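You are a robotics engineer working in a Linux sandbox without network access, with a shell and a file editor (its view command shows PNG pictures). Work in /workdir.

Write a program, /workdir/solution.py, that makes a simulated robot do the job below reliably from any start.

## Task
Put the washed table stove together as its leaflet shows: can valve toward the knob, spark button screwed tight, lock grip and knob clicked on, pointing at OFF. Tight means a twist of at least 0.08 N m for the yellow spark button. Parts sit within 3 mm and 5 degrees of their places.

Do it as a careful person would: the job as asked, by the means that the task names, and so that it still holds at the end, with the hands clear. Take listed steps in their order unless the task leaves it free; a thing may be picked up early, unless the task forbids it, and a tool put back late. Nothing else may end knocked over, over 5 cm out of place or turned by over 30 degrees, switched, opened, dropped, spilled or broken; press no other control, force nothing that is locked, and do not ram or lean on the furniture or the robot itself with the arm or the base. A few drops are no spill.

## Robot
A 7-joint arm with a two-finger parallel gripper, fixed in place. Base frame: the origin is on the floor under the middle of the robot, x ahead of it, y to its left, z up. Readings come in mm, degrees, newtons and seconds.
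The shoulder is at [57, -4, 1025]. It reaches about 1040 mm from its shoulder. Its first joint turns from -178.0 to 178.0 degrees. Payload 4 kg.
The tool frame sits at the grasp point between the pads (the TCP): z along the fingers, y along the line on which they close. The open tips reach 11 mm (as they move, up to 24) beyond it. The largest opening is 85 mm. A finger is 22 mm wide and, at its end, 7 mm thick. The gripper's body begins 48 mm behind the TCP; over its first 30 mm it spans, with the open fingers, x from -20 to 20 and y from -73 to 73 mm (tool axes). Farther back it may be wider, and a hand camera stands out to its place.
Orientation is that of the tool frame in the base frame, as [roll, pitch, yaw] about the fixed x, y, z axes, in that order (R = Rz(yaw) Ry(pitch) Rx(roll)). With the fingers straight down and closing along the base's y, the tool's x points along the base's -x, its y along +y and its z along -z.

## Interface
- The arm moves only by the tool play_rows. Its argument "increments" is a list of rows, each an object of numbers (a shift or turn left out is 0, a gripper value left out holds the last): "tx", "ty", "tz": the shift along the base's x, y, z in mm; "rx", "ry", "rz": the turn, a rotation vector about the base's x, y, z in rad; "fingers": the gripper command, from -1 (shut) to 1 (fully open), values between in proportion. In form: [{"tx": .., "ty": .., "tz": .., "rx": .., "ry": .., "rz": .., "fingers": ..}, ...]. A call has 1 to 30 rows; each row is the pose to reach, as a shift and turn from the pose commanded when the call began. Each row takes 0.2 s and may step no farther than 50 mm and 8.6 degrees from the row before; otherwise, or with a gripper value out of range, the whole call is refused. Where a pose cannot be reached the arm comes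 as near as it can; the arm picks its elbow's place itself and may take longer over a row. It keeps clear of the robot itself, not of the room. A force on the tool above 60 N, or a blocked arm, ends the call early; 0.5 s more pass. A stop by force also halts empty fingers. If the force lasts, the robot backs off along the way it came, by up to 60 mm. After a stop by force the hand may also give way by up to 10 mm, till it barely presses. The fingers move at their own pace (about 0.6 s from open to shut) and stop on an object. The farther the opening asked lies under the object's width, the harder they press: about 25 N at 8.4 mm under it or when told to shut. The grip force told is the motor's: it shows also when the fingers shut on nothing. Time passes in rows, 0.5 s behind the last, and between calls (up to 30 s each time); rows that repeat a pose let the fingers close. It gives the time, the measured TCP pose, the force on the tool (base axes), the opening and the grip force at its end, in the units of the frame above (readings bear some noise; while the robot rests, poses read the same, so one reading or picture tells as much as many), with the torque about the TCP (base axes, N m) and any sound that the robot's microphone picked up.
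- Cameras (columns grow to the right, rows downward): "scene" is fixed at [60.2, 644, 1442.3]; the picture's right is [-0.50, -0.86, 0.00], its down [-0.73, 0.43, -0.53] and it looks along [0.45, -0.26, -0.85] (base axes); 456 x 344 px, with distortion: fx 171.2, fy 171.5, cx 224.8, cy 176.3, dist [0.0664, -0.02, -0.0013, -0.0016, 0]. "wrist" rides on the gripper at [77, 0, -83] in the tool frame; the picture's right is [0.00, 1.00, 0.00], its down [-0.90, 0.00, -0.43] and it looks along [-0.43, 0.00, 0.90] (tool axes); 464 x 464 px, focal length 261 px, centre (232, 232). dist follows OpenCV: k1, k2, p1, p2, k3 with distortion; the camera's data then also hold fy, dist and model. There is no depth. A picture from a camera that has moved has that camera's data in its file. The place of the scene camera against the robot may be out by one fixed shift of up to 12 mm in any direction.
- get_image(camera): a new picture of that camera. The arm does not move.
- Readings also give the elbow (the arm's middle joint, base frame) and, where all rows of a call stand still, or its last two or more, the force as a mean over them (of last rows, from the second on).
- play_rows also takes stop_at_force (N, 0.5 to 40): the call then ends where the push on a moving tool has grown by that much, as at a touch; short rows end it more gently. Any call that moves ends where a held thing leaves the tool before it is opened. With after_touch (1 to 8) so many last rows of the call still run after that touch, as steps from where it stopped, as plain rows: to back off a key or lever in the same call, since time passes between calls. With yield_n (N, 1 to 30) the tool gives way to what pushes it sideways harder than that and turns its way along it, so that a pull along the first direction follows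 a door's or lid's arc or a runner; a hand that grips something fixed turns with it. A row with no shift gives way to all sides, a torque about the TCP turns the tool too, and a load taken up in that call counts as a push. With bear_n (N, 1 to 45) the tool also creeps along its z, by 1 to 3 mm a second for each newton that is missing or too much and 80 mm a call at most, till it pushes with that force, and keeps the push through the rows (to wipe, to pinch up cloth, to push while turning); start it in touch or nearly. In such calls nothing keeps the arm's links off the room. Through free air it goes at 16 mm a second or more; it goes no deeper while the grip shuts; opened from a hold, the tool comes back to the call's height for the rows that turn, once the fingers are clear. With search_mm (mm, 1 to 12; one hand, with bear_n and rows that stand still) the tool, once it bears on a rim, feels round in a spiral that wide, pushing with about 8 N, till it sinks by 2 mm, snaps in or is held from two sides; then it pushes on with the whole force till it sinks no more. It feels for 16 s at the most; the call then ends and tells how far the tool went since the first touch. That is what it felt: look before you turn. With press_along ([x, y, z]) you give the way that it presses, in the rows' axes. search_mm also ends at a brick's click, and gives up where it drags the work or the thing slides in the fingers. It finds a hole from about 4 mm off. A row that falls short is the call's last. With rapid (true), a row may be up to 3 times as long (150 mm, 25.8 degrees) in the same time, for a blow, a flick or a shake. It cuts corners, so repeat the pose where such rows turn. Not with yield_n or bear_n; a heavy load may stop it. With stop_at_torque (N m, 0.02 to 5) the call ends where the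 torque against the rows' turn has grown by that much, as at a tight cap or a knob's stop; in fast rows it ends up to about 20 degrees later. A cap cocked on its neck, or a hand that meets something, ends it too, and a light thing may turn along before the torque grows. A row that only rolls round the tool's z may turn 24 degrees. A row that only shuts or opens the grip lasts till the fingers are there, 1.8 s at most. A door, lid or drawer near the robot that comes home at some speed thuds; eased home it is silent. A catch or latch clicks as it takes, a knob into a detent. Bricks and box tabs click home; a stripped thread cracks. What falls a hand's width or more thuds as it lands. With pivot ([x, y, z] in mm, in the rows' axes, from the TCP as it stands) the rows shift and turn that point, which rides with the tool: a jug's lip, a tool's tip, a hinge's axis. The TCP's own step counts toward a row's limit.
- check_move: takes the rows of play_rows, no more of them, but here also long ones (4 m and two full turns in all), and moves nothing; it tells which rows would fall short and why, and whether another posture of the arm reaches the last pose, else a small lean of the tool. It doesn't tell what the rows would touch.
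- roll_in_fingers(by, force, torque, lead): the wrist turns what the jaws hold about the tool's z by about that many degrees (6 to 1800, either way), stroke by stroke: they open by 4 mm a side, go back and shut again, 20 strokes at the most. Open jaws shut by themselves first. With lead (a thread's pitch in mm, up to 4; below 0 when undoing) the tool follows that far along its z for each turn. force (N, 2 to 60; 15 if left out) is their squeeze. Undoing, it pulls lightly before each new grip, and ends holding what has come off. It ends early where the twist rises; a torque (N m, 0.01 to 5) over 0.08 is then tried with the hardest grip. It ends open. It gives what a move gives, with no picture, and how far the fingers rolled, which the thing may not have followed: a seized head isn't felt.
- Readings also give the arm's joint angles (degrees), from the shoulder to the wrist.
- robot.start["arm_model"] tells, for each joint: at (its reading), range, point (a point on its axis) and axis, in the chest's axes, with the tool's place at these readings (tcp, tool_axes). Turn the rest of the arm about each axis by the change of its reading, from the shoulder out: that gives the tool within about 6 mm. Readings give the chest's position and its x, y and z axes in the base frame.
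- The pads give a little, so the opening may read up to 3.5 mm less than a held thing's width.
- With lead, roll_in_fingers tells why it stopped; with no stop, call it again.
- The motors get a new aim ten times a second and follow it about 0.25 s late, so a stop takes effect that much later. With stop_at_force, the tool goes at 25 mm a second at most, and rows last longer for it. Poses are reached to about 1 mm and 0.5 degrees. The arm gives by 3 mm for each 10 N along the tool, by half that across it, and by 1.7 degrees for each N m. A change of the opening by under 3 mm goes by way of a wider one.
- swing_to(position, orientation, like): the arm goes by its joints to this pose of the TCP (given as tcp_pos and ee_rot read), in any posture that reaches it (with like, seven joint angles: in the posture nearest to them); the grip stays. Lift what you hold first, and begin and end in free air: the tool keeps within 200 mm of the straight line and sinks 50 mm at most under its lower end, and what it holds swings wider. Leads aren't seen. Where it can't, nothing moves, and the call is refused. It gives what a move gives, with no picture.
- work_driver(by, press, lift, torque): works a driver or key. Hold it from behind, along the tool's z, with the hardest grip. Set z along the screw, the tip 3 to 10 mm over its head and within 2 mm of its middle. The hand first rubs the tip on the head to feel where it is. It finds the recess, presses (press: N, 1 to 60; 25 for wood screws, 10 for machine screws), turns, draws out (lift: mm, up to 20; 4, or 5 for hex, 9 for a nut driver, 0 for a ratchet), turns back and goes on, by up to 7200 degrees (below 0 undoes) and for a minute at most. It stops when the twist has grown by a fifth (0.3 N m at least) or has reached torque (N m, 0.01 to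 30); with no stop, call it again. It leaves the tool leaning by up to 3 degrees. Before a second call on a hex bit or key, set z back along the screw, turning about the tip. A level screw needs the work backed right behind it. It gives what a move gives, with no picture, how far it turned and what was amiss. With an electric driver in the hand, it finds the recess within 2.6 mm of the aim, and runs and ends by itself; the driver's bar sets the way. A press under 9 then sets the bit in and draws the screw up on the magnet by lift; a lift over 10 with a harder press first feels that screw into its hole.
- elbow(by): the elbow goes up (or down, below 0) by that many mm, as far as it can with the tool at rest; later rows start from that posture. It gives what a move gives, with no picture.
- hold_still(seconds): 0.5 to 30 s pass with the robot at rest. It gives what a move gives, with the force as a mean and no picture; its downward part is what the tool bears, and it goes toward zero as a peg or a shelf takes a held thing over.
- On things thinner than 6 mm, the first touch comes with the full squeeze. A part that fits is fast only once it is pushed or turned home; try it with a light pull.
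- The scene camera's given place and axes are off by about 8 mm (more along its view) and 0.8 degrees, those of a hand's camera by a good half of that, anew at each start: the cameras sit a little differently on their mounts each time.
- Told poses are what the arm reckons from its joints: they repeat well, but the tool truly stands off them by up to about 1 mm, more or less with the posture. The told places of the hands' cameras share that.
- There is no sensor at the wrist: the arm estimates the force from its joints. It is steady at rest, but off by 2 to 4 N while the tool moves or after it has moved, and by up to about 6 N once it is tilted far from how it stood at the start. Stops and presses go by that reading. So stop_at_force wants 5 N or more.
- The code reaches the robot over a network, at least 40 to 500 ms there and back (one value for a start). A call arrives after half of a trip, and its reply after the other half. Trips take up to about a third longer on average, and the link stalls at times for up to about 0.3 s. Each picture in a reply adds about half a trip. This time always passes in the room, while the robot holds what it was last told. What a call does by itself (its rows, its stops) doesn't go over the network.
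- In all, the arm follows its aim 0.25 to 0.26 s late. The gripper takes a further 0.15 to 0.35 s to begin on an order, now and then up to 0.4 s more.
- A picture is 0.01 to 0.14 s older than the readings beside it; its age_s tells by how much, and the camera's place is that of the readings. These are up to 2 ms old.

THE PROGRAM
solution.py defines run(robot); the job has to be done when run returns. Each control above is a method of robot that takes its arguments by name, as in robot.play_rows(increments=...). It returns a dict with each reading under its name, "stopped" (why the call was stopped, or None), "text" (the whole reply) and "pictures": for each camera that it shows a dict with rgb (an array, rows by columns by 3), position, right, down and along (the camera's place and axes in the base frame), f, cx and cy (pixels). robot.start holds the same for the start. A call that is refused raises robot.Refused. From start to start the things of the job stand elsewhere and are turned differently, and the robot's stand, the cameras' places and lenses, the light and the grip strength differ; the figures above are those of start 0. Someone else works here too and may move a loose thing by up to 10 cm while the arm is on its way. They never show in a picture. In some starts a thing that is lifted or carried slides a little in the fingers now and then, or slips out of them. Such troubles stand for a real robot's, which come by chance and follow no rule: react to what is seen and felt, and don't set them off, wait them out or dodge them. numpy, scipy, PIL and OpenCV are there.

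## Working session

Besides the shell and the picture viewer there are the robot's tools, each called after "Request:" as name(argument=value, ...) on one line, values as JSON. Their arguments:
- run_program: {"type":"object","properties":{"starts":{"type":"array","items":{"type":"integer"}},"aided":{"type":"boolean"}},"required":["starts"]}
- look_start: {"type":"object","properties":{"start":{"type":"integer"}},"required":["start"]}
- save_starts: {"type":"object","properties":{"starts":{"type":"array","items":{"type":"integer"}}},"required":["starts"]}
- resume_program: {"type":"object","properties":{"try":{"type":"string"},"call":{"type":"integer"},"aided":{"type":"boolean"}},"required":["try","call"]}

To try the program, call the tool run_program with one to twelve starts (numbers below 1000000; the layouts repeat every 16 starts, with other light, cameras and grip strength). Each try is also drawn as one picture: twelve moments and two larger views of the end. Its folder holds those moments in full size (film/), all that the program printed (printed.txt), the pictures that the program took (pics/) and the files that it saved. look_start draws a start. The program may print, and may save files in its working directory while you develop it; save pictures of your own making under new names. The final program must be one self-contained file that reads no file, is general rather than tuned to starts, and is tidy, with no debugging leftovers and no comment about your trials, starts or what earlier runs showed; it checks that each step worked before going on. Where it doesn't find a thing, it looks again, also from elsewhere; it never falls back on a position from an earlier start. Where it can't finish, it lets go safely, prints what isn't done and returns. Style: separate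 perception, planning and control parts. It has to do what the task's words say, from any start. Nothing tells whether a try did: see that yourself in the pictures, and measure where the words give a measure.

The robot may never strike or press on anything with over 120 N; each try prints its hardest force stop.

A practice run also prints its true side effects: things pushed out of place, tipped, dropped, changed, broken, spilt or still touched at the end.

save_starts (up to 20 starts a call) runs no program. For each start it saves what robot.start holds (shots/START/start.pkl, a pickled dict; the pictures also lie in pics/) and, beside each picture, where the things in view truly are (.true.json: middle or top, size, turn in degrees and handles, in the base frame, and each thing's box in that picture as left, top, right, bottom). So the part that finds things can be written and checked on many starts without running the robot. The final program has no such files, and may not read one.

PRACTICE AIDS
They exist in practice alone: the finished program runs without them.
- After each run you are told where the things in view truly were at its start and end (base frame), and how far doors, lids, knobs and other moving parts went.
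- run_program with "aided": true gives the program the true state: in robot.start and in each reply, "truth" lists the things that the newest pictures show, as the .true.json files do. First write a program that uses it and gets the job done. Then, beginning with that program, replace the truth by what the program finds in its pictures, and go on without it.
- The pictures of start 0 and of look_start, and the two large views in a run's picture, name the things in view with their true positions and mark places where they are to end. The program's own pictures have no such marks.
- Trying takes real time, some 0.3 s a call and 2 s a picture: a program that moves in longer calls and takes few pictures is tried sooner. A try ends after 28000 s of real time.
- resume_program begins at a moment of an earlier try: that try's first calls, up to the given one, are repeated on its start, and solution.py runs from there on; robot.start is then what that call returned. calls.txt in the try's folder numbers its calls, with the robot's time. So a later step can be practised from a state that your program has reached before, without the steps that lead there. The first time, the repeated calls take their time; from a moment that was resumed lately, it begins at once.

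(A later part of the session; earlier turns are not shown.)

```bash
cd /workdir && cat src/a_geo.py src/b_shape.py src/c_see.py
```

```text
import contextlib
import functools
import heapq
import itertools
import operator
from collections import Counter, namedtuple

import cv2
import numpy as np
from scipy import ndimage
from scipy.spatial import ConvexHull
from scipy.spatial.transform import Rotation


# ======================================================================================
# Geometry. A pose is a 4 x 4 matrix; lengths are in mm and angles in degrees.
# ======================================================================================

def shift(x=0.0, y=0.0, z=0.0):
    pose = np.eye(4)
    pose[:3, 3] = x, y, z
    return pose


def turn(x=0.0, y=0.0, z=0.0):
    """The turn with this rotation vector."""
    pose = np.eye(4)
    pose[:3, :3] = cv2.Rodrigues(np.radians([float(x), float(y), float(z)]))[0]
    return pose


def twist(six):
    return shift(*six[:3]) @ turn(*six[3:])


def flat(x, y, z, yaw=0.0):
    return shift(x, y, z) @ turn(z=yaw)


def inverse(pose):
    back = np.eye(4)
    back[:3, :3] = pose[:3, :3].T
    back[:3, 3] = -pose[:3, :3].T @ pose[:3, 3]
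    return back


def carry(pose, points):
    return np.asarray(points, float) @ pose[:3, :3].T + pose[:3, 3]


def rotation_vector(pose):
    return Rotation.from_matrix(pose[:3, :3]).as_rotvec(degrees=True)


def blend(a, b, share):
    """The pose at this share of the way from a to b."""
    way, rotation = b[:3, 3] - a[:3, 3], rotation_vector(b @ inverse(a))
    return shift(*(a[:3, 3] + way * share)) @ turn(*(rotation * share)) @ shift(*-a[:3, 3]) @ a


def angle_between(a, b):
    return np.linalg.norm(rotation_vector(b @ inverse(a)))


def yaw_of(pose):
    return np.degrees(np.arctan2(pose[1, 0], pose[0, 0]))


def tilt_of(pose):
    return np.degrees(np.arccos(np.clip(pose[2, 2], -1, 1)))


def wrap(angle, period=360.0):
    return (angle + period / 2) % period - period / 2


def gap(a, b):
    return np.linalg.norm(a[:3, 3] - b[:3, 3])


def unit(vectors):
    return vectors / np.maximum(np.linalg.norm(vectors, axis=-1, keepdims=True), 1e-9)


def some(array, most):
    """At most so many rows, evenly chosen."""
    return array[np.linspace(0, len(array) - 1, min(len(array), most)).astype(int)]


def circle(radius, z, count):
    angle = np.arange(count) * 2 * np.pi / count
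    return np.c_[radius * np.cos(angle), radius * np.sin(angle), np.full(count, z)]


def rectangle(x0, x1, y0, y1, z):
    return np.array([[x0, y0, z], [x1, y0, z], [x1, y1, z], [x0, y1, z]], float)


# ======================================================================================
# Models of the hand, the stove and its parts. Each part stands on z = 0 of its own frame.
# ======================================================================================

class Shape:
    """A rigid thing: convex solids, the edges that a picture shows, and round walls with an outline."""

    def __init__(self, spacing=3.0):
        self.spacing = spacing
        self.points, self.tangents = np.zeros((0, 3)), np.zeros((0, 3))
        self.planes, self.first_plane = np.zeros((0, 4)), []
        self.corners, self.barrels = [], []

    def solid(self, corners):
        corners = np.asarray(corners, float)
        self.first_plane.append(len(self.planes))
        self.planes = np.r_[self.planes, np.unique(ConvexHull(corners).equations.round(5), axis=0)]
        self.corners.append(corners)
        return self

    def line(self, a, b):
        a, b = np.asarray(a, float), np.asarray(b, float)
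        count = self.count(np.linalg.norm(b - a))
        along = (np.arange(count) + 1.0) / (count + 1)
        self.points = np.r_[self.points, a + along[:, None] * (b - a)]
        self.tangents = np.r_[self.tangents, np.tile(unit(b - a), (count, 1))]
        return self

    def count(self, length):
        return max(1, int(length / self.spacing))

    def loop(self, corners):
        for a, b in zip(corners, np.roll(corners, -1, axis=0)):
            self.line(a, b)
        return self

    def hoop(self, radius, z, at=(0, 0)):
        round_ = circle(1.0, 0.0, max(12, self.count(2 * np.pi * radius)))
        self.points = np.r_[self.points, round_ * radius + [*at, z]]
        self.tangents = np.r_[self.tangents, np.cross([0, 0, 1], round_)]
        return self

    def prism(self, lower, upper):
        self.solid(np.r_[lower, upper]).loop(lower).loop(upper)
        for a, b in zip(lower, upper):
            self.line(a, b)
        return self

    def box(self, x0, x1, y0, y1, z0, z1, edges=True):
        lower, upper = rectangle(x0, x1, y0, y1, z0), rectangle(x0, x1, y0, y1, z1)
        return self.prism(lower, upper) if edges else self.solid(np.r_[lower, upper])

    def extrusion(self, outline, y0, y1):
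        """The solid between two planes across y, with a convex outline given as (x, z)."""
        return self.solid([[x, y, z] for x, z in outline for y in (y0, y1)])

    def profile(self, outline, y0, y1):
        """The edges of such a solid."""
        for y in (y0, y1):
            self.loop(np.array([[x, y, z] for x, z in outline], float))
        for x, z in outline:
            self.line((x, y0, z), (x, y1, z))
        return self

    def walls(self, outer, inner, height):
        """The solid between two loops of corners, from their level upward."""
        for k in range(len(outer)):
            foot = np.array([outer[k - 1], outer[k], inner[k], inner[k - 1]])
            self.solid(np.r_[foot, foot + [0, 0, height]])
        return self

    def rim(self, outer, inner, height):
        self.walls(outer, inner, height)
        return self.loop(outer + [0, 0, height]).loop(inner + [0, 0, height])

    def cylinder(self, radius, z0, z1, bore=0.0, at=(0, 0), top_radius=None):
        top_radius, middle = top_radius or radius, np.array([*at, 0.0])
        if bore:
            self.walls(circle(radius, z0, 12) + middle, circle(bore * 1.035, z0, 12) + middle, z1 - z0)
            self.hoop(bore, z1, at)
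        else:
            self.solid(np.r_[circle(radius, z0, 16), circle(top_radius, z1, 16)] + middle)
        self.barrels.append((middle, radius, z0, top_radius, z1, self.count(1.5 * (z1 - z0))))
        return self.hoop(radius, z0, at).hoop(top_radius, z1, at)

    def edges_from(self, eye):
        """Points and directions of the edges and outlines, as seen from a place in the shape's frame."""
        points, tangents = [self.points], [self.tangents]
        for middle, r0, z0, r1, z1, count in self.barrels:
            away = (eye - middle)[:2]
            distance = np.linalg.norm(away)
            radius = r0 + (r1 - r0) * (eye[2] - z0) / (z1 - z0)
            if distance <= abs(radius) * 1.2:
                continue
            for side in (-1, 1):
                angle = np.arctan2(away[1], away[0]) + side * np.arccos(radius / distance)
                out = np.array([np.cos(angle), np.sin(angle), 0.0])
                a, b = middle + r0 * out + [0, 0, z0], middle + r1 * out + [0, 0, z1]
                points.append(a + ((np.arange(count) + 1.0) / (count + 1))[:, None] * (b - a))
                tangents.append(np.tile(unit(b - a), (count, 1)))
        return np.concatenate(points), np.concatenate(tangents)

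    def hides(self, eye, points, grown=-0.4):
        """Whether the shape, grown by so much, lies on the way from the eye to each point."""
        if not self.corners:
            return np.zeros(len(points), bool)
        height = (self.planes[:, :3] @ eye + self.planes[:, 3] - grown).astype(np.float32)[:, None]
        slope = self.planes[:, :3].astype(np.float32) @ (points - eye).T.astype(np.float32)
        slope[slope == 0] = 1e-9
        crossing = -height / slope
        enter = np.maximum.reduceat(np.where(slope < 0, crossing, 0), self.first_plane)
        leave = np.minimum.reduceat(np.where(slope > 0, crossing, 1), self.first_plane)
        return (enter < leave).any(axis=0)

    def filling(self, count):
        """Points spread through the solids, the same ones at each call."""
        corners = np.concatenate(self.corners)
        points = np.random.default_rng(0).uniform(corners.min(axis=0), corners.max(axis=0), (20 * count, 3))
        return points[self.distance(points) < -0.3][:count]

    def skin(self, spacing):
        """Points on the faces of the solids."""
        points = []
        for corners in self.corners:
            for a, b, c in corners[ConvexHull(corners).simplices]:
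                count = int(max(np.linalg.norm(b - a), np.linalg.norm(c - a), np.linalg.norm(c - b)) / spacing) + 1
                u, v = np.nonzero(np.tri(count + 1)[::-1])
                points.append(a + np.outer(u, b - a) / count + np.outer(v, c - a) / count)
        points = np.concatenate(self.corners + points)
        first = np.unique(np.rint(points / (0.7 * spacing)), axis=0, return_index=True)[1]
        return points[np.union1d(first, np.arange(sum(map(len, self.corners))))]

    def distance(self, points):
        """About how far each point lies outside the shape; below zero inside."""
        heights = self.planes[:, :3] @ points.T + self.planes[:, 3:]
        return np.maximum.reduceat(heights, self.first_plane).min(axis=0)


def lying(shape, lean):
    """The pose in which a shape rests on the table when it is turned over by this rotation."""
    corners = carry(lean, np.concatenate(shape.corners))
    middle = (corners.min(axis=0) + corners.max(axis=0)) / 2
    return shift(-middle[0], -middle[1], -corners[:, 2].min()) @ lean


def tip_reach(opening):
    """How far the finger tips reach beyond the TCP."""
    return np.sqrt(57.5 ** 2 - (opening / 2 - 5.5) ** 2) - 33.0


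def hand_shape(opening):
    """The fingers and the gripper's body, in the tool frame."""
    hand, half, tip = Shape(), opening / 2, tip_reach(opening)
    for side in (-1, 1):
        def slab(width, outline):
            hand.solid([[x, side * y, z] for x in (-width, width) for y, z in outline])
        slab(11, [(half, tip), (half + 7, tip), (half + 8, tip - 38), (half, tip - 38)])
        slab(12, [(half + 7, tip - 13), (half + 14, tip - 22), (half + 31, tip - 48), (half + 31, tip - 58),
                  (half + 2, tip - 46)])
        slab(19, [(half + 14, tip - 40), (half + 3, tip - 38), (half + 1, tip - 46), (8, -80), (half + 31, tip - 60)])
    return hand.box(-37, 37, -42, 42, -140, -62, edges=False)


@functools.lru_cache(maxsize=None)
def hand_bulk(opening):
    """The hand with its camera and the wrist, and points on its surface."""
    hand = hand_shape(opening)
    points = hand.skin(9.0)
    rest = Shape().box(30, 102, -28, 28, -125, -68, edges=False).cylinder(46, -290, -140)
    for corners in rest.corners:
        hand.solid(corners)
    return hand, np.r_[points, rest.skin(20.0)]


BURNER_AT, BAY_AT = (-52.6, 12.7), (92.5, 31.6)
TUBE_AT, KNOB_AT, LOCK_AT = (62.0, -74.1), (120.1, -72.0), (2.0, -93.1)
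DECK, LEDGE, BAY_FLOOR, PAN_FLOOR = 58.0, 54.0, 9.5, 3.5


def case_shape():
    case = Shape(spacing=5.0)
    case.box(-145, 42.8, -105, 105, 6, DECK, edges=False).box(42, 145, -105, -39.2, 6, DECK, edges=False)
    case.walls(rectangle(40.1, 145, -42, 105, 6), rectangle(45.7, 139.3, -36.2, 99.5, 6), LEDGE - 6)
    case.box(45, 145, -37, 105, 6, BAY_FLOOR, edges=False).loop(rectangle(45.7, 139.3, -36.2, 99.5, BAY_FLOOR))
    case.line((-145, -105, DECK), (145, -105, DECK)).loop(rectangle(-145, 145, -105, 105, 6))
    case.line((-145, -105, DECK), (-145, -80, DECK)).line((145, -105, DECK), (145, -42, DECK))
    for x, y, _ in rectangle(-145, 145, -105, 105, 0):
        case.line((x, y, 6), (x, y, DECK))
    case.rim(rectangle(-145, 40.1, -79.6, 105, DECK), rectangle(-140.4, 35.1, -75.2, 100.3, DECK), 6)
    case.rim(rectangle(40.1, 145, -42, 105, LEDGE), rectangle(42.8, 142.1, -39.2, 102.3, LEDGE), 10)
    case.spacing = 2.5
    case.cylinder(20, DECK, 73.8, 10.4, BURNER_AT).cylinder(10.5, DECK, 67.8, 7.9, TUBE_AT)
    return case.cylinder(2.9, DECK, 70, at=KNOB_AT).cylinder(2.9, DECK, 70, at=LOCK_AT)


def pan_shape():
    pan = Shape(spacing=4.0)
    outer = rectangle(-85.8, 85.8, -85.8, 85.8, 0)
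    pan.rim(outer, rectangle(-83.4, 83.4, -83.4, 83.4, 0), 17.8).loop(outer)
    for k in range(4):
        quarter, slot = turn(z=90 * k), turn(z=45 + 90 * k)
        pan.solid(carry(quarter, np.r_[rectangle(-85, 22, 22, 85, 0), rectangle(-85, 22, 22, 85, PAN_FLOOR)]))
        pan.rim(carry(slot, rectangle(58.2, 99.4, -9.4, 9.4, PAN_FLOOR)),
                carry(slot, rectangle(60.5, 97.1, -7.1, 7.1, PAN_FLOOR)), 11.5)
    return pan.cylinder(39.5, PAN_FLOOR, 9.1, 37.4).hoop(22.1, PAN_FLOOR)


def support_shape():
    support = Shape(spacing=2.0)
    support.extrusion([(-5, 0), (29, 0), (29, 40), (23, 48), (-5, 48)], -6, 6)
    support.extrusion([(-29, 38), (-5, 34), (-5, 48), (-29, 48)], -6, 6)
    return support.profile([(-4.7, 0), (28.8, 0), (28.8, 40), (23.2, 47.7), (-28.7, 47.7), (-28.7, 38.1), (-4.7, 34)],
                           -5.7, 5.7)


def cradle_shape():
    cradle = Shape().box(-45, 45, -66, 66, 0, 2, edges=False).loop(rectangle(-45.3, 45.3, -66.3, 66.3, 2))
    for side, (y0, y1) in itertools.product((-1, 1), ((-38, -26), (26, 38))):
        wedge = [(side * 15.6, 2), (side * 39.9, 2), (side * 39.9, 27.3), (side * 15.6, 6)]
        cradle.extrusion(wedge, y0, y1).profile(wedge, y0, y1)
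    return cradle


def can_shape():
    can = Shape().cylinder(32.7, 0, 98.4).hoop(32.7, 4.4).hoop(32.7, 20.3)
    can.cylinder(16.5, 117.6, 123.6).cylinder(2.8, 123.6, 129.5)
    return can.solid(np.r_[circle(32.5, 98, 16), circle(31.5, 107, 16), circle(25, 115, 16), circle(16, 118, 16)])


def chamfered_shape(radius, shoulder, top_radius, height):
    return Shape(spacing=1.5).cylinder(radius, 0, shoulder).cylinder(radius, shoulder, height, top_radius=top_radius)


class Kind:
    """A kind of thing: its shape, its colour, and the ways in which it can rest on the table.

    period is the turn about its z after which it looks the same, 0 for a round thing.
    coloured is the range of heights that bears the colour, and cover the share of it that shows the colour.
    leans are the turns that lay it over into its other rests.
    """

    def __init__(self, name, shape, tint, period=0, coloured=(0, 999), cover=0.7, merit=0.2, leans=()):
        self.name, self.shape, self.tint, self.period, self.cover = name, shape, tint, period, cover
        self.merit, self.filling = merit, (filling := shape.filling(150))
        self.marks = filling[(filling[:, 2] > coloured[0]) & (filling[:, 2] < coloured[1])][:24]
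        self.corners = np.concatenate(shape.corners)
        self.middle = (self.corners.min(axis=0) + self.corners.max(axis=0)) / 2
        self.radius = np.linalg.norm(self.corners - self.middle, axis=1).max()
        self.skin, self.round = shape.skin(25.0), bool(shape.barrels) and period in (0, 360)
        self.rests = [np.eye(4)] + [lying(shape, turn(*lean)) for lean in leans]
        self.usual_rests = self.rests[:1]

    def astray(self, pose, wanted):
        """By how many mm and degrees the thing at a pose is off another."""
        error = inverse(wanted) @ pose
        angle = np.hypot(tilt_of(error), wrap(yaw_of(error), self.period) if self.period else 0)
        return np.linalg.norm(carry(error, self.middle) - self.middle), angle

    def fits(self, pose, wanted):
        off, angle = self.astray(pose, wanted)
        return off < 2.7 and angle < 4.0

    def attitudes(self, step, least, most):
        """Orientations, so many degrees apart, that lean away from the nearest rest by an angle between the two."""
        count = int(41253 / step ** 2)
        for k in range(count):
            tilt, heading = np.degrees(np.arccos(1 - (2 * k + 1) / count)), 137.508 * k
            for spin in [heading] if self.round else np.arange(0, self.period - step / 2, step):
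                attitude = turn(z=heading) @ turn(y=tilt) @ turn(z=spin - heading)
                nearest = max(attitude[2, :3] @ rest[2, :3] for rest in self.rests)
                if least <= np.degrees(np.arccos(min(nearest, 1))) < most:
                    yield attitude


SIDE, BACK = (0, 90, 0), (0, 180, 0)
CASE = Kind("stove case", case_shape(), "red", 360, coloured=(40, 58), cover=0.3, merit=0.08)
STAND = Kind("drying stand", Shape().box(-30, 30, -30, 30, 0, 5).cylinder(16, 5, 20, 11), "grey", 90)
PAN = Kind("drip pan", pan_shape(), "grey", 90)
HEAD = Kind("burner head", Shape(spacing=2).cylinder(9.7, 0, 18).cylinder(22, 18, 22, top_radius=26)
            .cylinder(26.6, 22, 33.7, 20.7), "grey", leans=[(0, 50, 0), SIDE, BACK])
HEAD.usual_rests = HEAD.rests[:2] + [shift(z=5)]
CAP = Kind("burner cap", Shape(spacing=2).cylinder(19.5, 0, 6).cylinder(25.7, 6, 13.5)
           .solid(np.r_[circle(25, 13.5, 16), circle(8, 16, 16)]), "yellow", leans=[SIDE, BACK])
RING = Kind("wind ring", Shape().cylinder(43.9, 0, 26, 41.4), "black", cover=0.5, leans=[SIDE])
SUPPORT = Kind("pot support", support_shape(), "black", 360, cover=0.55, leans=[(90, 0, 0), (-90, 0, 0), SIDE, BACK])
CRADLE = Kind("can cradle", cradle_shape(), "grey", 180, merit=0.13)
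CAN = Kind("gas can", can_shape(), "orange", coloured=(20, 60), cover=0.2, merit=0.15, leans=[SIDE])
COVER = Kind("can cover", Shape().box(-48.5, 48.5, -70, 70, 0, 29).box(-6, 6, -25, 25, 29, 45), "black", 180,
             merit=0.15)
BATTERY = Kind("battery", Shape(spacing=1.5).cylinder(7, 0, 49.5).hoop(7, 36), "green", coloured=(0, 26), cover=0.3,
               merit=0.09, leans=[SIDE, BACK])
BUTTON = Kind("spark button", chamfered_shape(13.8, 22.5, 11.7, 27), "yellow", leans=[SIDE, BACK])
LOCK = Kind("lock grip", chamfered_shape(9.8, 19.5, 6.7, 24.6), "blue", merit=0.14, leans=[SIDE, BACK])
KNOB = Kind("gas knob", chamfered_shape(17, 13, 16, 18.5).loop(rectangle(1, 15, -1.7, 1.7, 18.8)), "black", 360,
            cover=0.45, leans=[SIDE, BACK])
LOOSE = {PAN: 1, HEAD: 1, CAP: 1, RING: 1, SUPPORT: 4, CRADLE: 1, CAN: 1, COVER: 1, BATTERY: 1, BUTTON: 1, LOCK: 1,
         KNOB: 1, STAND: 1}


# ======================================================================================
# Perception
# ======================================================================================

HUES = {"red": (358, 12, 0.42), "orange": (22, 11, 0.38), "yellow": (47, 13, 0.35), "green": (135, 40, 0.3),
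        "blue": (216, 18, 0.5)}


def ramp(value, zero, one):
    return np.clip((value - zero) / (one - zero), 0, 1)


class View:
    """One picture, with the pose and the opening that the hand had when it was taken."""

    def __init__(self, picture, tool, opening):
        self.colour = np.asarray(picture["rgb"], np.float32)
        if "dist" in picture:
            lens = np.array([[picture["f"], 0, picture["cx"]], [0, picture["f"], picture["cy"]], [0, 0, 1]])
            self.colour = cv2.undistort(self.colour, lens, np.array(picture["dist"]))
        self.told = np.eye(4)
        self.told[:3] = np.c_[picture["right"], picture["down"], picture["along"], picture["position"]]
        self.told[:3, :3] = Rotation.from_matrix(self.told[:3, :3]).as_matrix()
        self.focal, self.centre = picture["f"], np.array([picture["cx"], picture["cy"]]) - 0.5
        self.tool, self.hand, self.camera = tool, hand_shape(opening), self.told
        self.load, self.cache = [], {}

    def pixels(self, points):
        """Where points, given in the camera's frame, show."""
        return points[..., :2] / np.maximum(points[..., 2:], 1.0) * self.focal + self.centre

    def inside(self, pixels, border=3):
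        size = np.array(self.colour.shape[1::-1])
        return ((pixels > border) & (pixels < size - 1 - border)).all(axis=-1)

    def project(self, points):
        return self.pixels(carry(inverse(self.camera), points))

    def silhouette(self, shape, pose):
        mask = np.zeros(self.colour.shape[:2], np.uint8)
        for corners in shape.corners:
            ahead = carry(inverse(self.camera) @ pose, corners)
            if ahead[:, 2].max() > 15:
                ahead[:, 2] = np.maximum(ahead[:, 2], 15)
                cv2.fillConvexPoly(mask, cv2.convexHull(np.rint(self.pixels(ahead)).astype(np.int32)), 1)
        return mask

    def open_area(self):
        """The pixels that show neither the hand nor its load."""
        if "open" not in self.cache:
            masks = [self.silhouette(shape, pose) for shape, pose in [(self.hand, self.tool)] + self.load]
            self.cache["open"] = 1 - cv2.dilate(np.max(masks, axis=0), np.ones((11, 11), np.uint8))
        return self.cache["open"].astype(np.float32)

    def tint(self, name):
        """For each pixel, from 0 to 1, how well it has the colour, whatever the cast of the picture."""
        if "hsv" not in self.cache:
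            colour, gain = cv2.GaussianBlur(self.colour, (0, 0), 0.6), np.ones(3, np.float32)
            some = colour[::4, ::4].reshape(-1, 3)
            for widest in (0.3, 0.12):
                top = (some * gain).max(axis=1)
                greys = some[(np.ptp(some * gain, axis=1) < widest * top) & (top > 50) & (top < 240)]
                if len(greys) > 200:
                    gain = np.median(greys.mean(axis=1, keepdims=True) / greys, axis=0)
            hue, saturation, value = cv2.split(cv2.cvtColor(np.minimum(colour * gain, 255), cv2.COLOR_RGB2HSV))
            self.cache["hsv"] = hue, saturation * value / (value + 8), value
        if name not in self.cache:
            hue, saturation, value = self.cache["hsv"]
            if name == "black":
                tint = ramp(value, 95, 65) * ramp(saturation, 0.45, 0.3)
            elif name == "grey":
                tint = ramp(value, 45, 65) * ramp(saturation, 0.26, 0.16)
            else:
                middle, width, least = HUES[name]
                tint = ramp(np.abs(wrap(hue - middle)), width + 4, width - 2) * ramp(saturation, least - 0.1, least)
            self.cache[name] = tint.astype(np.float32)
        return self.cache[name]

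    def bare(self):
        """The pixels that are pale and smooth like a bare table."""
        self.tint("grey")
        _, saturation, value = self.cache["hsv"]
        value = cv2.GaussianBlur(value, (0, 0), 1.0)
        smooth = cv2.morphologyEx(value, cv2.MORPH_GRADIENT, np.ones((3, 3))) < 9 + 0.04 * value
        return cv2.erode(np.float32(smooth & (saturation < 0.45) & (value > 55)), np.ones((7, 7)))


def sample(image, pixels):
    pixels = pixels.astype(np.float32)
    return cv2.remap(image, pixels[..., 0], pixels[..., 1], cv2.INTER_LINEAR, borderMode=cv2.BORDER_REPLICATE)


class Trace:
    """The visible edges of a shape laid over a picture, with the picture's contrast across each of them."""
    STEP = 0.5

    def __init__(self, view, camera, shape, pose, hiders, reach):
        self.view, self.reach = view, reach
        seen = inverse(camera) @ pose
        eye = inverse(seen)[:3, 3]
        points, tangents = shape.edges_from(eye)
        ahead = carry(seen, points)
        pixels = view.pixels(ahead)
        along = view.pixels(carry(seen, points + tangents)) - pixels
        keep = view.inside(pixels) & (ahead[:, 2] > 30)
        keep &= np.linalg.norm(along, axis=1) * ahead[:, 2] > 0.25 * view.focal
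        keep[keep] = ~shape.hides(eye, points[keep])
        for other, place, grown in [(view.hand, view.tool, 2.5)] + [(s, p, 1.0) for s, p in hiders]:
            back = inverse(place)
            keep[keep] = ~other.hides(carry(back, camera[:3, 3]), carry(back @ pose, points[keep]), grown)
        self.keep, self.points, self.tangents, self.pixels = keep, points[keep], tangents[keep], pixels[keep]
        self.pixel_steps = ahead[keep, 2, None, None] / view.focal * seen[:2, :3]
        self.slack = np.maximum(0.8, 0.6 * view.focal / ahead[keep, 2])
        along = unit(along[keep])
        self.normals = np.c_[-along[:, 1], along[:, 0]]
        self.steps = np.arange(-reach, reach + 0.1, self.STEP)
        self.contrast = self.slope = np.zeros((len(self.points), len(self.steps)), np.float32)
        if len(self.points):
            self.measure(along)

    def measure(self, along):
        wide = np.arange(-self.reach - 0.5, self.reach + 0.6, self.STEP)
        line = self.pixels[:, None] + wide[None, :, None] * self.normals[:, None]
        colour = sum(sample(self.view.colour, line + k * along[:, None]) for k in (-1.5, -0.5, 0.5, 1.5)) / 4
        self.contrast = np.linalg.norm(colour[:, 2:] - colour[:, :-2], axis=2) / np.sqrt(3)
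        self.slope = np.linalg.norm(colour[:, 2:] ** 2 - colour[:, :-2] ** 2, axis=2)

    def offsets(self, seen, points=None):
        """How far each edge point moves across its edge if the shape is seen at another pose."""
        pixels = self.view.pixels(carry(seen, self.points if points is None else points))
        return ((pixels - self.pixels) * self.normals).sum(axis=1)

    def best_shift(self):
        """The offsets of the edge points under the shift in the picture that lays them best on its edges."""
        span = np.arange(1 - self.reach, self.reach - 0.9, self.STEP if self.reach < 10 else 1.0)
        shifts = np.stack(np.meshgrid(span, span), axis=-1).reshape(-1, 2)
        shifts = shifts[np.linalg.norm(shifts, axis=1) <= self.reach - 1]
        offsets = self.normals @ shifts.T
        columns = np.rint((offsets + self.reach) / self.STEP).astype(int)
        score = np.take_along_axis(self.contrast / (self.contrast + 12), columns, axis=1).sum(axis=0)
        return offsets[:, np.argmax(score * (1 - 0.1 * (shifts ** 2).sum(axis=1) / self.reach ** 2))]

    def peaks(self, expected, blur):
        """For each edge point the likeliest edge of the picture near its expected offset, and a weight."""
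        c, rows = self.contrast, np.arange(len(self.contrast))
        peak = (c[:, 1:-1] >= c[:, :-2]) & (c[:, 1:-1] > c[:, 2:])
        strength = peak * c[:, 1:-1] ** 2 / (c[:, 1:-1] ** 2 + 6.0 ** 2)
        best = np.argmax(strength * np.exp(-0.5 * ((self.steps[1:-1] - expected[:, None]) / blur) ** 2), axis=1)
        left, middle, right = (self.slope[rows, best + k] for k in range(3))
        fine = np.clip(0.5 * (right - left) / np.maximum(2 * middle - left - right, 1e-3), -1.0, 1.0)
        return self.steps[best + 1] + fine * self.STEP, strength[rows, best]

    def imprint(self):
        """A shape of the edge points that the picture bears out, each moved to just where it shows them."""
        offsets, strength = self.peaks(np.zeros(len(self.points)), 1.5)
        points = self.points + np.einsum("n,ni,nij->nj", offsets, self.normals, self.pixel_steps)
        shape, clear = Shape(), (strength > 0.4) & (np.abs(offsets) < 2.8)
        shape.points, shape.tangents = points[clear], self.tangents[clear]
        return shape


def fit_edges(sights, place, spread, reach, guess=None):
    """Finds the numbers, each with its expected spread, that lay shapes on the edges in pictures.

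    sights lists (view, shape, hiders); place(numbers) gives (camera, pose of the shape) for each of them;
    reach is how many pixels the first guess may be off. Returns the numbers, their covariance and, for
    each sight, how many edge points are in view and how many of them lie on an edge.
    """
    spread = np.asarray(spread, float)
    numbers, free = np.zeros(len(spread)) if guess is None else np.array(guess), np.flatnonzero(spread)
    for blur in (None, 1.5, 0.8)[0 if reach else 1:]:
        traces = [Trace(view, camera, shape, pose, hiders, 3.5 if blur else reach + 2)
                  for (view, shape, hiders), (camera, pose) in zip(sights, place(numbers))]
        slopes = np.array([np.concatenate([trace.offsets(inverse(camera) @ pose) for trace, (camera, pose)
                                           in zip(traces, place(numbers + 0.01 * step))]) / 0.01
                           for step in np.eye(len(spread))[free]]).T
        cuts = np.cumsum([len(trace.points) for trace in traces])[:-1]
        expected = np.zeros(len(slopes)) if blur else np.concatenate([trace.best_shift() for trace in traces])
        width = blur or 2.0
        for _ in range(5):
            found = [trace.peaks(part, width) for trace, part in zip(traces, np.split(expected, cuts))]
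            offsets, strength = (np.concatenate(column) for column in zip(*found))
            weight = strength / (1 + ((offsets - expected) / (0.7 * width)) ** 2) ** 2
            covariance = np.linalg.inv(slopes.T @ (slopes * weight[:, None]) + np.diag(spread[free] ** -2))
            step = covariance @ (slopes.T @ (weight * offsets) - numbers[free] / spread[free] ** 2)
            expected = slopes @ step
        numbers[free] += step
    slack = np.concatenate([trace.slack for trace in traces])
    on_edge = np.split(strength * (np.abs(offsets - expected) < slack), cuts)
    return numbers, covariance, np.array([(len(part), part.sum()) for part in on_edge])
```

```bash
cd /workdir && sed -n 1,300p src/d_find.py
```

```text
class Chart:
    """What several pictures agree on in level layers over a rectangle of the table: edges and colours."""
    CELL, LAYER = 3.0, 3.0

    def __init__(self, views, frame, half_x, half_y):
        self.views, self.layers = views, {}
        self.size = np.array([int(2 * half_x / self.CELL), int(2 * half_y / self.CELL)])
        self.corner = frame @ shift(-half_x, -half_y)

    def warp(self, view, image, level, fineness, border=cv2.BORDER_CONSTANT):
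        """The image of a view, laid on a layer with so many samples along a cell."""
        seen, step = inverse(view.camera) @ self.corner @ shift(z=level * self.LAYER), self.CELL / fineness
        seen = seen @ shift((step - self.CELL) / 2, (step - self.CELL) / 2)
        lens = np.array([[view.focal, 0, view.centre[0]], [0, view.focal, view.centre[1]], [0, 0, 1]])
        return cv2.warpPerspective(image, lens @ (seen[:3, [0, 1, 3]] * [step, step, 1]), tuple(self.size * fineness),
                                   flags=cv2.INTER_LINEAR | cv2.WARP_INVERSE_MAP, borderMode=border)

    def weights(self, level):
        """How much each view counts in each cell: the more, the finer it shows the cell."""
        if ("weights", level) not in self.layers:
            columns, rows = np.meshgrid(*(np.arange(count, dtype=np.float32) * self.CELL for count in self.size))
            weights = []
            for view in self.views:
                seen = (inverse(view.camera) @ self.corner @ shift(z=level * self.LAYER)).astype(np.float32)
                x, y, z = inverse(seen)[:3, 3].astype(np.float32)
                ahead = seen[2, 0] * columns + seen[2, 1] * rows + seen[2, 3] > 30
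                steepness = z * z / ((columns - x) ** 2 + (rows - y) ** 2 + z * z)
                weights.append(self.warp(view, view.open_area(), level, 1) * ahead * steepness ** 1.5)
            total = sum(weights) + 0.15
            self.layers["weights", level] = [weight / total for weight in weights]
        return self.layers["weights", level]

    def edges(self, level):
        """The strength of edges times the cosine and the sine of twice the angle of their normals."""
        if ("edges", level) not in self.layers:
            total = np.zeros((2, *self.size[::-1]), np.float32)
            for view, weight in zip(self.views, self.weights(level // 4 * 4 + 2)):
                rows, columns = np.flatnonzero(weight.any(axis=1)), np.flatnonzero(weight.any(axis=0))
                if not len(rows):
                    continue
                rows, columns = slice(rows[0], rows[-1] + 1), slice(columns[0], columns[-1] + 1)
                image = self.warp(view, view.colour, level, 2, cv2.BORDER_REPLICATE)
                image = image[2 * rows.start:2 * rows.stop, 2 * columns.start:2 * columns.stop]
                dx, dy = (cv2.Sobel(image, -1, 1 - k, k, scale=1 / 8) for k in (0, 1))
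                xx, yy, xy = (cv2.transform(a * b, np.full((1, 3), 1 / 3)) for a, b in ((dx, dx), (dy, dy), (dx, dy)))
                strength = xx + yy + 5.0 ** 2
                for layer, part in zip(total, (xx - yy, 2 * xy)):
                    small = cv2.resize(part / strength, weight[rows, columns].shape[::-1], interpolation=cv2.INTER_AREA)
                    layer[rows, columns] += small * weight[rows, columns]
            self.layers["edges", level] = total
        return self.layers["edges", level]

    def tint(self, name, level):
        if (name, level) not in self.layers:
            self.layers[name, level] = sum(self.warp(view, view.tint(name), level, 1) * weight
                                           for view, weight in zip(self.views, self.weights(level // 4 * 4 + 2)))
        return self.layers[name, level]

    def gather(self, terms):
        """For each cell the sum of weight times layer at so far from the cell, over (layer, offset, weight)."""
        total = np.zeros(self.size[::-1], np.float32)
        width, height = self.size
        for layer, (x, y), weight in terms:
            x, y = int(round(x / self.CELL)), int(round(y / self.CELL))
            if abs(x) < width and abs(y) < height:
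                part = total[max(-y, 0):height - max(y, 0), max(-x, 0):width - max(x, 0)]
                cv2.scaleAdd(layer[max(y, 0):height + min(y, 0), max(x, 0):width + min(x, 0)], float(weight), part, part)
        return total

    @staticmethod
    def template(kind, rest):
        """Edge points of a resting thing, their directions and how well they show from above."""
        eyes = carry(inverse(rest), np.r_[circle(170, 350, 6), [[0, 0, 350]]])
        points, tangents = kind.shape.edges_from(eyes[-1])
        shown = np.mean([~kind.shape.hides(eye, points) for eye in eyes], axis=0)
        points, tangents = carry(rest, points), tangents @ rest[:3, :3].T
        chosen = some(np.flatnonzero((shown > 0.3) & (np.abs(tangents[:, 2]) < 0.85)), 150)
        directions = np.arctan2(tangents[chosen, 1], tangents[chosen, 0])
        alike = np.cos(directions[:, None] - directions) ** 8 @ shown[chosen]
        weights = shown[chosen] / alike
        return points[chosen], directions, weights / weights.sum()

    def search(self, kind, rest, count):
        """The likeliest places of a kind of thing in this rest, as (score, pose)."""
        points, directions, weights = self.template(kind, rest)
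        marks = carry(rest, kind.marks[:12])
        period = kind.period if tilt_of(rest) < 1 else 360
        steps = max(1, int(np.radians(period) * np.linalg.norm(points[:, :2], axis=1).max() / 4))
        best, best_yaw = np.zeros((2, *self.size[::-1]), np.float32)
        for yaw in np.arange(steps) * period / steps:
            terms = []
            for point, direction, weight in zip(carry(turn(z=yaw), points), directions + np.radians(yaw), weights):
                cosine, sine = self.edges(int(round(point[2] / self.LAYER)))
                terms += [(cosine, point[:2], -weight * np.cos(2 * direction)),
                          (sine, point[:2], -weight * np.sin(2 * direction))]
            colour = self.gather((self.tint(kind.tint, int(mark[2] / self.LAYER) // 2 * 2 + 1), mark[:2], 1 / len(marks))
                                 for mark in carry(turn(z=yaw), marks))
            score = self.gather(terms) * np.minimum(colour / kind.cover, 1)
            best_yaw[score > best], best = yaw, np.maximum(best, score)
        rows, columns = np.nonzero((best == ndimage.maximum_filter(best, 5)) & (best > 0.02))
        order = np.argsort(-best[rows, columns])[:count]
        return [(best[row, column], self.corner @ flat(column * self.CELL, row * self.CELL, 0, best_yaw[row, column]) @ rest)
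                for row, column in zip(rows[order], columns[order])]


class Volume:
    """What pictures show of new edges and of a kind's colour, in each cell of a box that stands on the table."""
    BINS = 8

    def __init__(self, kind, views, known, foot, span, height):
        self.kind, self.views, self.cell = kind, views, np.clip(kind.radius / 12, 2.5, 6.0)
        self.margin = int(kind.radius / self.cell) + 2
        self.counts = (np.array([height, 2 * span, 2 * span]) / self.cell).astype(int) + 2 * self.margin
        self.corner, self.middle = foot - [span, span, 0] - self.margin * self.cell, foot + [0, 0, height / 2]
        self.strides = np.array([1, self.counts[2], self.counts[2] * self.counts[1]])
        cells = np.moveaxis(np.indices(self.counts, np.float32)[::-1], 0, -1).reshape(-1, self.counts[2], 3)
        self.edges, colour = [], 0
        for view in views:
            pixels = view.project(cells * self.cell + self.corner).astype(np.float32)
            slack = int(round(0.9 * self.cell * view.focal / np.linalg.norm(view.camera[:3, 3] - self.middle)))
            self.edges.append([cv2.remap(image, pixels, None, cv2.INTER_NEAREST).ravel()
                               for image in self.new_edges(view, known, slack)])
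            colour += cv2.remap(view.tint(kind.tint) * view.open_area(), pixels, None, cv2.INTER_NEAREST).ravel()
        self.colour = np.uint8(2 * colour + 0.5)

    def bins(self, directions):
        return np.rint(np.arctan2(directions[..., 1], directions[..., 0]) / np.pi * self.BINS).astype(int) % self.BINS

    def new_edges(self, view, known, slack):
        """For each direction, from 0 to 4, how clear an edge that no known thing accounts for is near each pixel."""
        smooth = cv2.GaussianBlur(np.sqrt(view.colour + 10), (0, 0), 0.8)
        dx, dy = (cv2.Sobel(smooth, -1, 1 - k, k, scale=1 / 8) for k in (0, 1))
        xx, yy, xy = (cv2.blur((a * b).mean(axis=2), (3, 3)) for a, b in ((dx, dx), (dy, dy), (dx, dy)))
        old = np.zeros((self.BINS, *xx.shape), np.uint8)
        for shape, pose in known:
            trace = Trace(view, view.camera, shape, pose, [other for other in known if other[1] is not pose], 1)
            along = trace.normals[:, ::-1] * [1, -1] * 0.6 * shape.spacing / np.linalg.norm(trace.pixel_steps[:, :1], axis=2)
            for pixel, step, k in zip(trace.pixels, along, self.bins(along)):
                cv2.line(old[k], *(np.rint(pixel + side * step).astype(int).tolist() for side in (-1, 1)), 1, 3)
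        round_ = cv2.getStructuringElement(cv2.MORPH_ELLIPSE, (2 * slack + 1,) * 2)
        for k in range(self.BINS):
            angle = 2 * np.pi * k / self.BINS
            agreement = ((yy - xx) * np.cos(angle) - 2 * xy * np.sin(angle)) / (xx + yy + 0.12 ** 2)
            fresh = view.open_area() * (1 - 0.7 * (old[k] | old[k - 1] | old[(k + 1) % self.BINS]))
            yield np.uint8(4 * cv2.dilate(np.float32(ramp(agreement, 0.25, 0.85) * fresh), round_) + 0.5)

    def terms(self, pose):
        """Pairs of a volume and of the point of a thing at this pose that should find something in it."""
        shape, terms = self.kind.shape, [(self.colour, mark) for mark in carry(pose, self.kind.marks[:8])]
        for view, edges in zip(self.views, self.edges):
            eye = carry(inverse(pose), view.camera[:3, 3])
            points, tangents = (some(array, 110) for array in shape.edges_from(eye))
            shown = ~shape.hides(eye, points)
            points, ends = (carry(pose, some(array[shown], 40)) for array in (points, points + tangents))
            terms += [(edges[k], point) for k, point in zip(self.bins(view.project(ends) - view.project(points)), points)]
        return terms

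    def search(self, attitude):
        """The likeliest place of the thing in this orientation, as (score, pose)."""
        pose = shift(*self.middle) @ attitude @ shift(*-self.kind.middle)
        lowest = self.margin + int((self.middle[2] - carry(pose, self.kind.corners)[:, 2].min()) / self.cell)
        first, levels = self.strides @ (self.margin, self.margin, lowest), max(self.counts[0] - self.margin - lowest - 1, 1)
        total, terms = np.zeros(levels * self.strides[2], np.uint16), self.terms(pose)
        starts = first + np.rint((np.array([point for _, point in terms]) - self.middle) / self.cell).astype(int) @ self.strides
        parts = [volume[start:start + len(total)] for (volume, _), start in zip(terms, starts)]
        for k in range(0, len(parts), 30):
            total += functools.reduce(operator.iadd, parts[k + 1:k + 30], parts[k].copy())
        total = total.reshape(levels, *self.counts[1:])[:, :-2 * self.margin, :-2 * self.margin]
        z, y, x = np.unravel_index(total.argmax(), total.shape)
        place = self.corner + self.cell * np.array([x + self.margin, y + self.margin, z + lowest])
        return total[z, y, x] / (4 * len(terms)), shift(*(place - self.middle)) @ pose


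TABLE_GUESS = 740.0
SNUG, ASKEW = (0.5, 0.5, 0.15, 0.3, 0.3, 1), (2, 2, 2, 3, 3, 3)


class Likeness(namedtuple("Likeness", "edges colour")):
    @property
    def strict(self):
        return self.edges * self.colour

    @property
    def mild(self):
        """The measure for a thing that is expected there: a near lamp or a shadow may take its colour."""
        return self.edges * (0.7 + 0.3 * self.colour)


def likeness(kind, pose, views, hiders, counts):
    """From 0 to 1, how well the edges in the views bear out a thing at this pose, and how well its colour does."""
    marks, colours = carry(pose, kind.marks), []
    for view in views:
        pixels = view.project(marks)
        shown = view.inside(pixels) & (sample(view.open_area(), pixels[None])[0] > 0.9)
        for shape, place in hiders:
            shown &= ~shape.hides(carry(inverse(place), view.camera[:3, 3]), carry(inverse(place), marks))
        colours.extend(sample(view.tint(kind.tint), pixels[None])[0][shown])
    edges = counts[:, 1].sum() / (counts[:, 0].sum() + 10)
    return Likeness(edges, min(1.0, (np.sum(colours) / kind.cover + 1) / (len(colours) + 1)))


def settle(kind, pose, views, hiders, reach, spread=(4, 4, 0, 0, 0, 6)):
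    """Fits a thing near this pose, its middle shifted and turned by about spread; returns its pose and its likeness."""
    spread, middle = np.array(spread, float), shift(*carry(pose, kind.middle))
    if not kind.period and tilt_of(pose) < 10:
        spread[5] = 0

    def moved(numbers):
        return middle @ twist(numbers) @ inverse(middle) @ pose

    numbers, _, counts = fit_edges([(view, kind.shape, hiders + view.load) for view in views],
                                   lambda numbers: [(view.camera, moved(numbers)) for view in views], spread, reach)
    return moved(numbers), likeness(kind, moved(numbers), views, hiders, counts)


def pointed(pose, views):
    """The pose of the knob, turned so that its x lies along the white pointer."""
    spokes = np.stack([circle(radius, 18.5, 120) for radius in (6, 8, 10, 12, 14)])
    light = sum(sample(view.colour.min(axis=2), view.project(carry(pose, spokes))).mean(axis=0) for view in views)
    ridge = light - np.maximum(np.roll(light, 9), np.roll(light, -9))
    return pose @ turn(z=3.0 * ndimage.uniform_filter1d(ridge, 5, mode="wrap").argmax())


def misturned(kind, pose, views):
    return kind is KNOB and tilt_of(pose) < 50 and angle_between(pose, pointed(pose, views)) > 20


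def best_views(views, point, count):
    """The views that show this point largest."""
    showing = []
    for view in views:
        pixel = view.project(point)
        if view.inside(pixel, 8) and view.open_area()[int(pixel[1]), int(pixel[0])]:
            showing.append((np.linalg.norm(view.camera[:3, 3] - point), len(showing), view))
    return [view for _, _, view in sorted(showing)[:count]]


def reddest_place(view):
    """The place on the table over which the view shows the most red within the size of the stove, or None."""
    chart = Chart([view], shift(z=TABLE_GUESS + DECK), 1100, 1100)
    red = cv2.blur(chart.tint("red", 0), (60, 60))
    row, column = np.unravel_index(red.argmax(), red.shape)
    return carry(chart.corner, [column * chart.CELL, row * chart.CELL, -DECK]) if red.max() > 0.12 else None


def find_case(view, near):
    """The pose of the stove's case in one view, on a table of only roughly known height, or None."""
    chart = Chart([view], shift(*near), 270, 270)
    found = [pair for level in range(-30, 31, 15) for pair in chart.search(CASE, shift(z=level), 1)]
    for _, rough in sorted(found, key=lambda pair: -pair[0])[:3]:
        fits = [settle(CASE, rough @ flat(0, 0, z, yaw), [view], [], 6, (6, 6, 10, 0.6, 0.6, 2))
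                for z in (-7, 0, 7) for yaw in (-1, 0, 1)]
        pose, like = max(fits, key=lambda fit: fit[1].strict)
        if like.strict > 0.55:
            return pose
    return None


def calibrate(views, case):
    """The camera's true place against its told one and the pose of the case, or None if the views disagree."""
    spread = [15, 15, 15, 0, 0, 2, 4, 4, 8, 0.6, 0.6, 0.6] + [0.3] * 3 * len(views)
    numbers, case = np.zeros(len(spread)), flat(*case[:3, 3], yaw_of(case))
    for count in range(1, len(views) + 1):
        def place(numbers):
            mount, pose = twist(numbers[6:12]), case @ twist(numbers[:6])
            return [(shift(*numbers[12 + 3 * k:15 + 3 * k]) @ view.told @ mount, pose)
                    for k, view in enumerate(views[:count])]

        for reach in (18, 4):
            numbers, _, counts = fit_edges([(view, CASE.shape, []) for view in views[:count]], place, spread, reach, numbers)
    if (counts[:, 1] < 0.5 * counts[:, 0]).any():
        return None
    return twist(numbers[6:12]), case @ twist(numbers[:6])


def reconcile(views):
    """The told place of the camera on the tool, and the fixed shift by which the tool's readings stand off it."""
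    terms = np.concatenate([np.c_[view.tool[:3, :3], np.eye(3)] for view in views] + [0.5 * np.eye(6)[3:]])
    ways = np.concatenate([view.told[:3, 3] - view.tool[:3, 3] for view in views] + [np.zeros(3)])
    numbers = np.linalg.lstsq(terms, ways, rcond=None)[0]
    camera = shift(*numbers[:3])
    camera[:3, :3] = Rotation.from_matrix([view.tool[:3, :3].T @ view.told[:3, :3] for view in views]).mean().as_matrix()
    return camera, shift(*numbers[3:])


class Thing:
    """A thing on the table. home is where it was first seen, and seat the place that it is fitted into."""

    def __init__(self, kind, pose, lost=False):
        self.kind, self.pose, self.lost = kind, pose, lost
        self.home, self.seat, self.doubted = None if lost else pose, None, False

    @property
    def middle(self):
        return carry(self.pose, self.kind.middle)


def apart(shape, points, pose, things):
```

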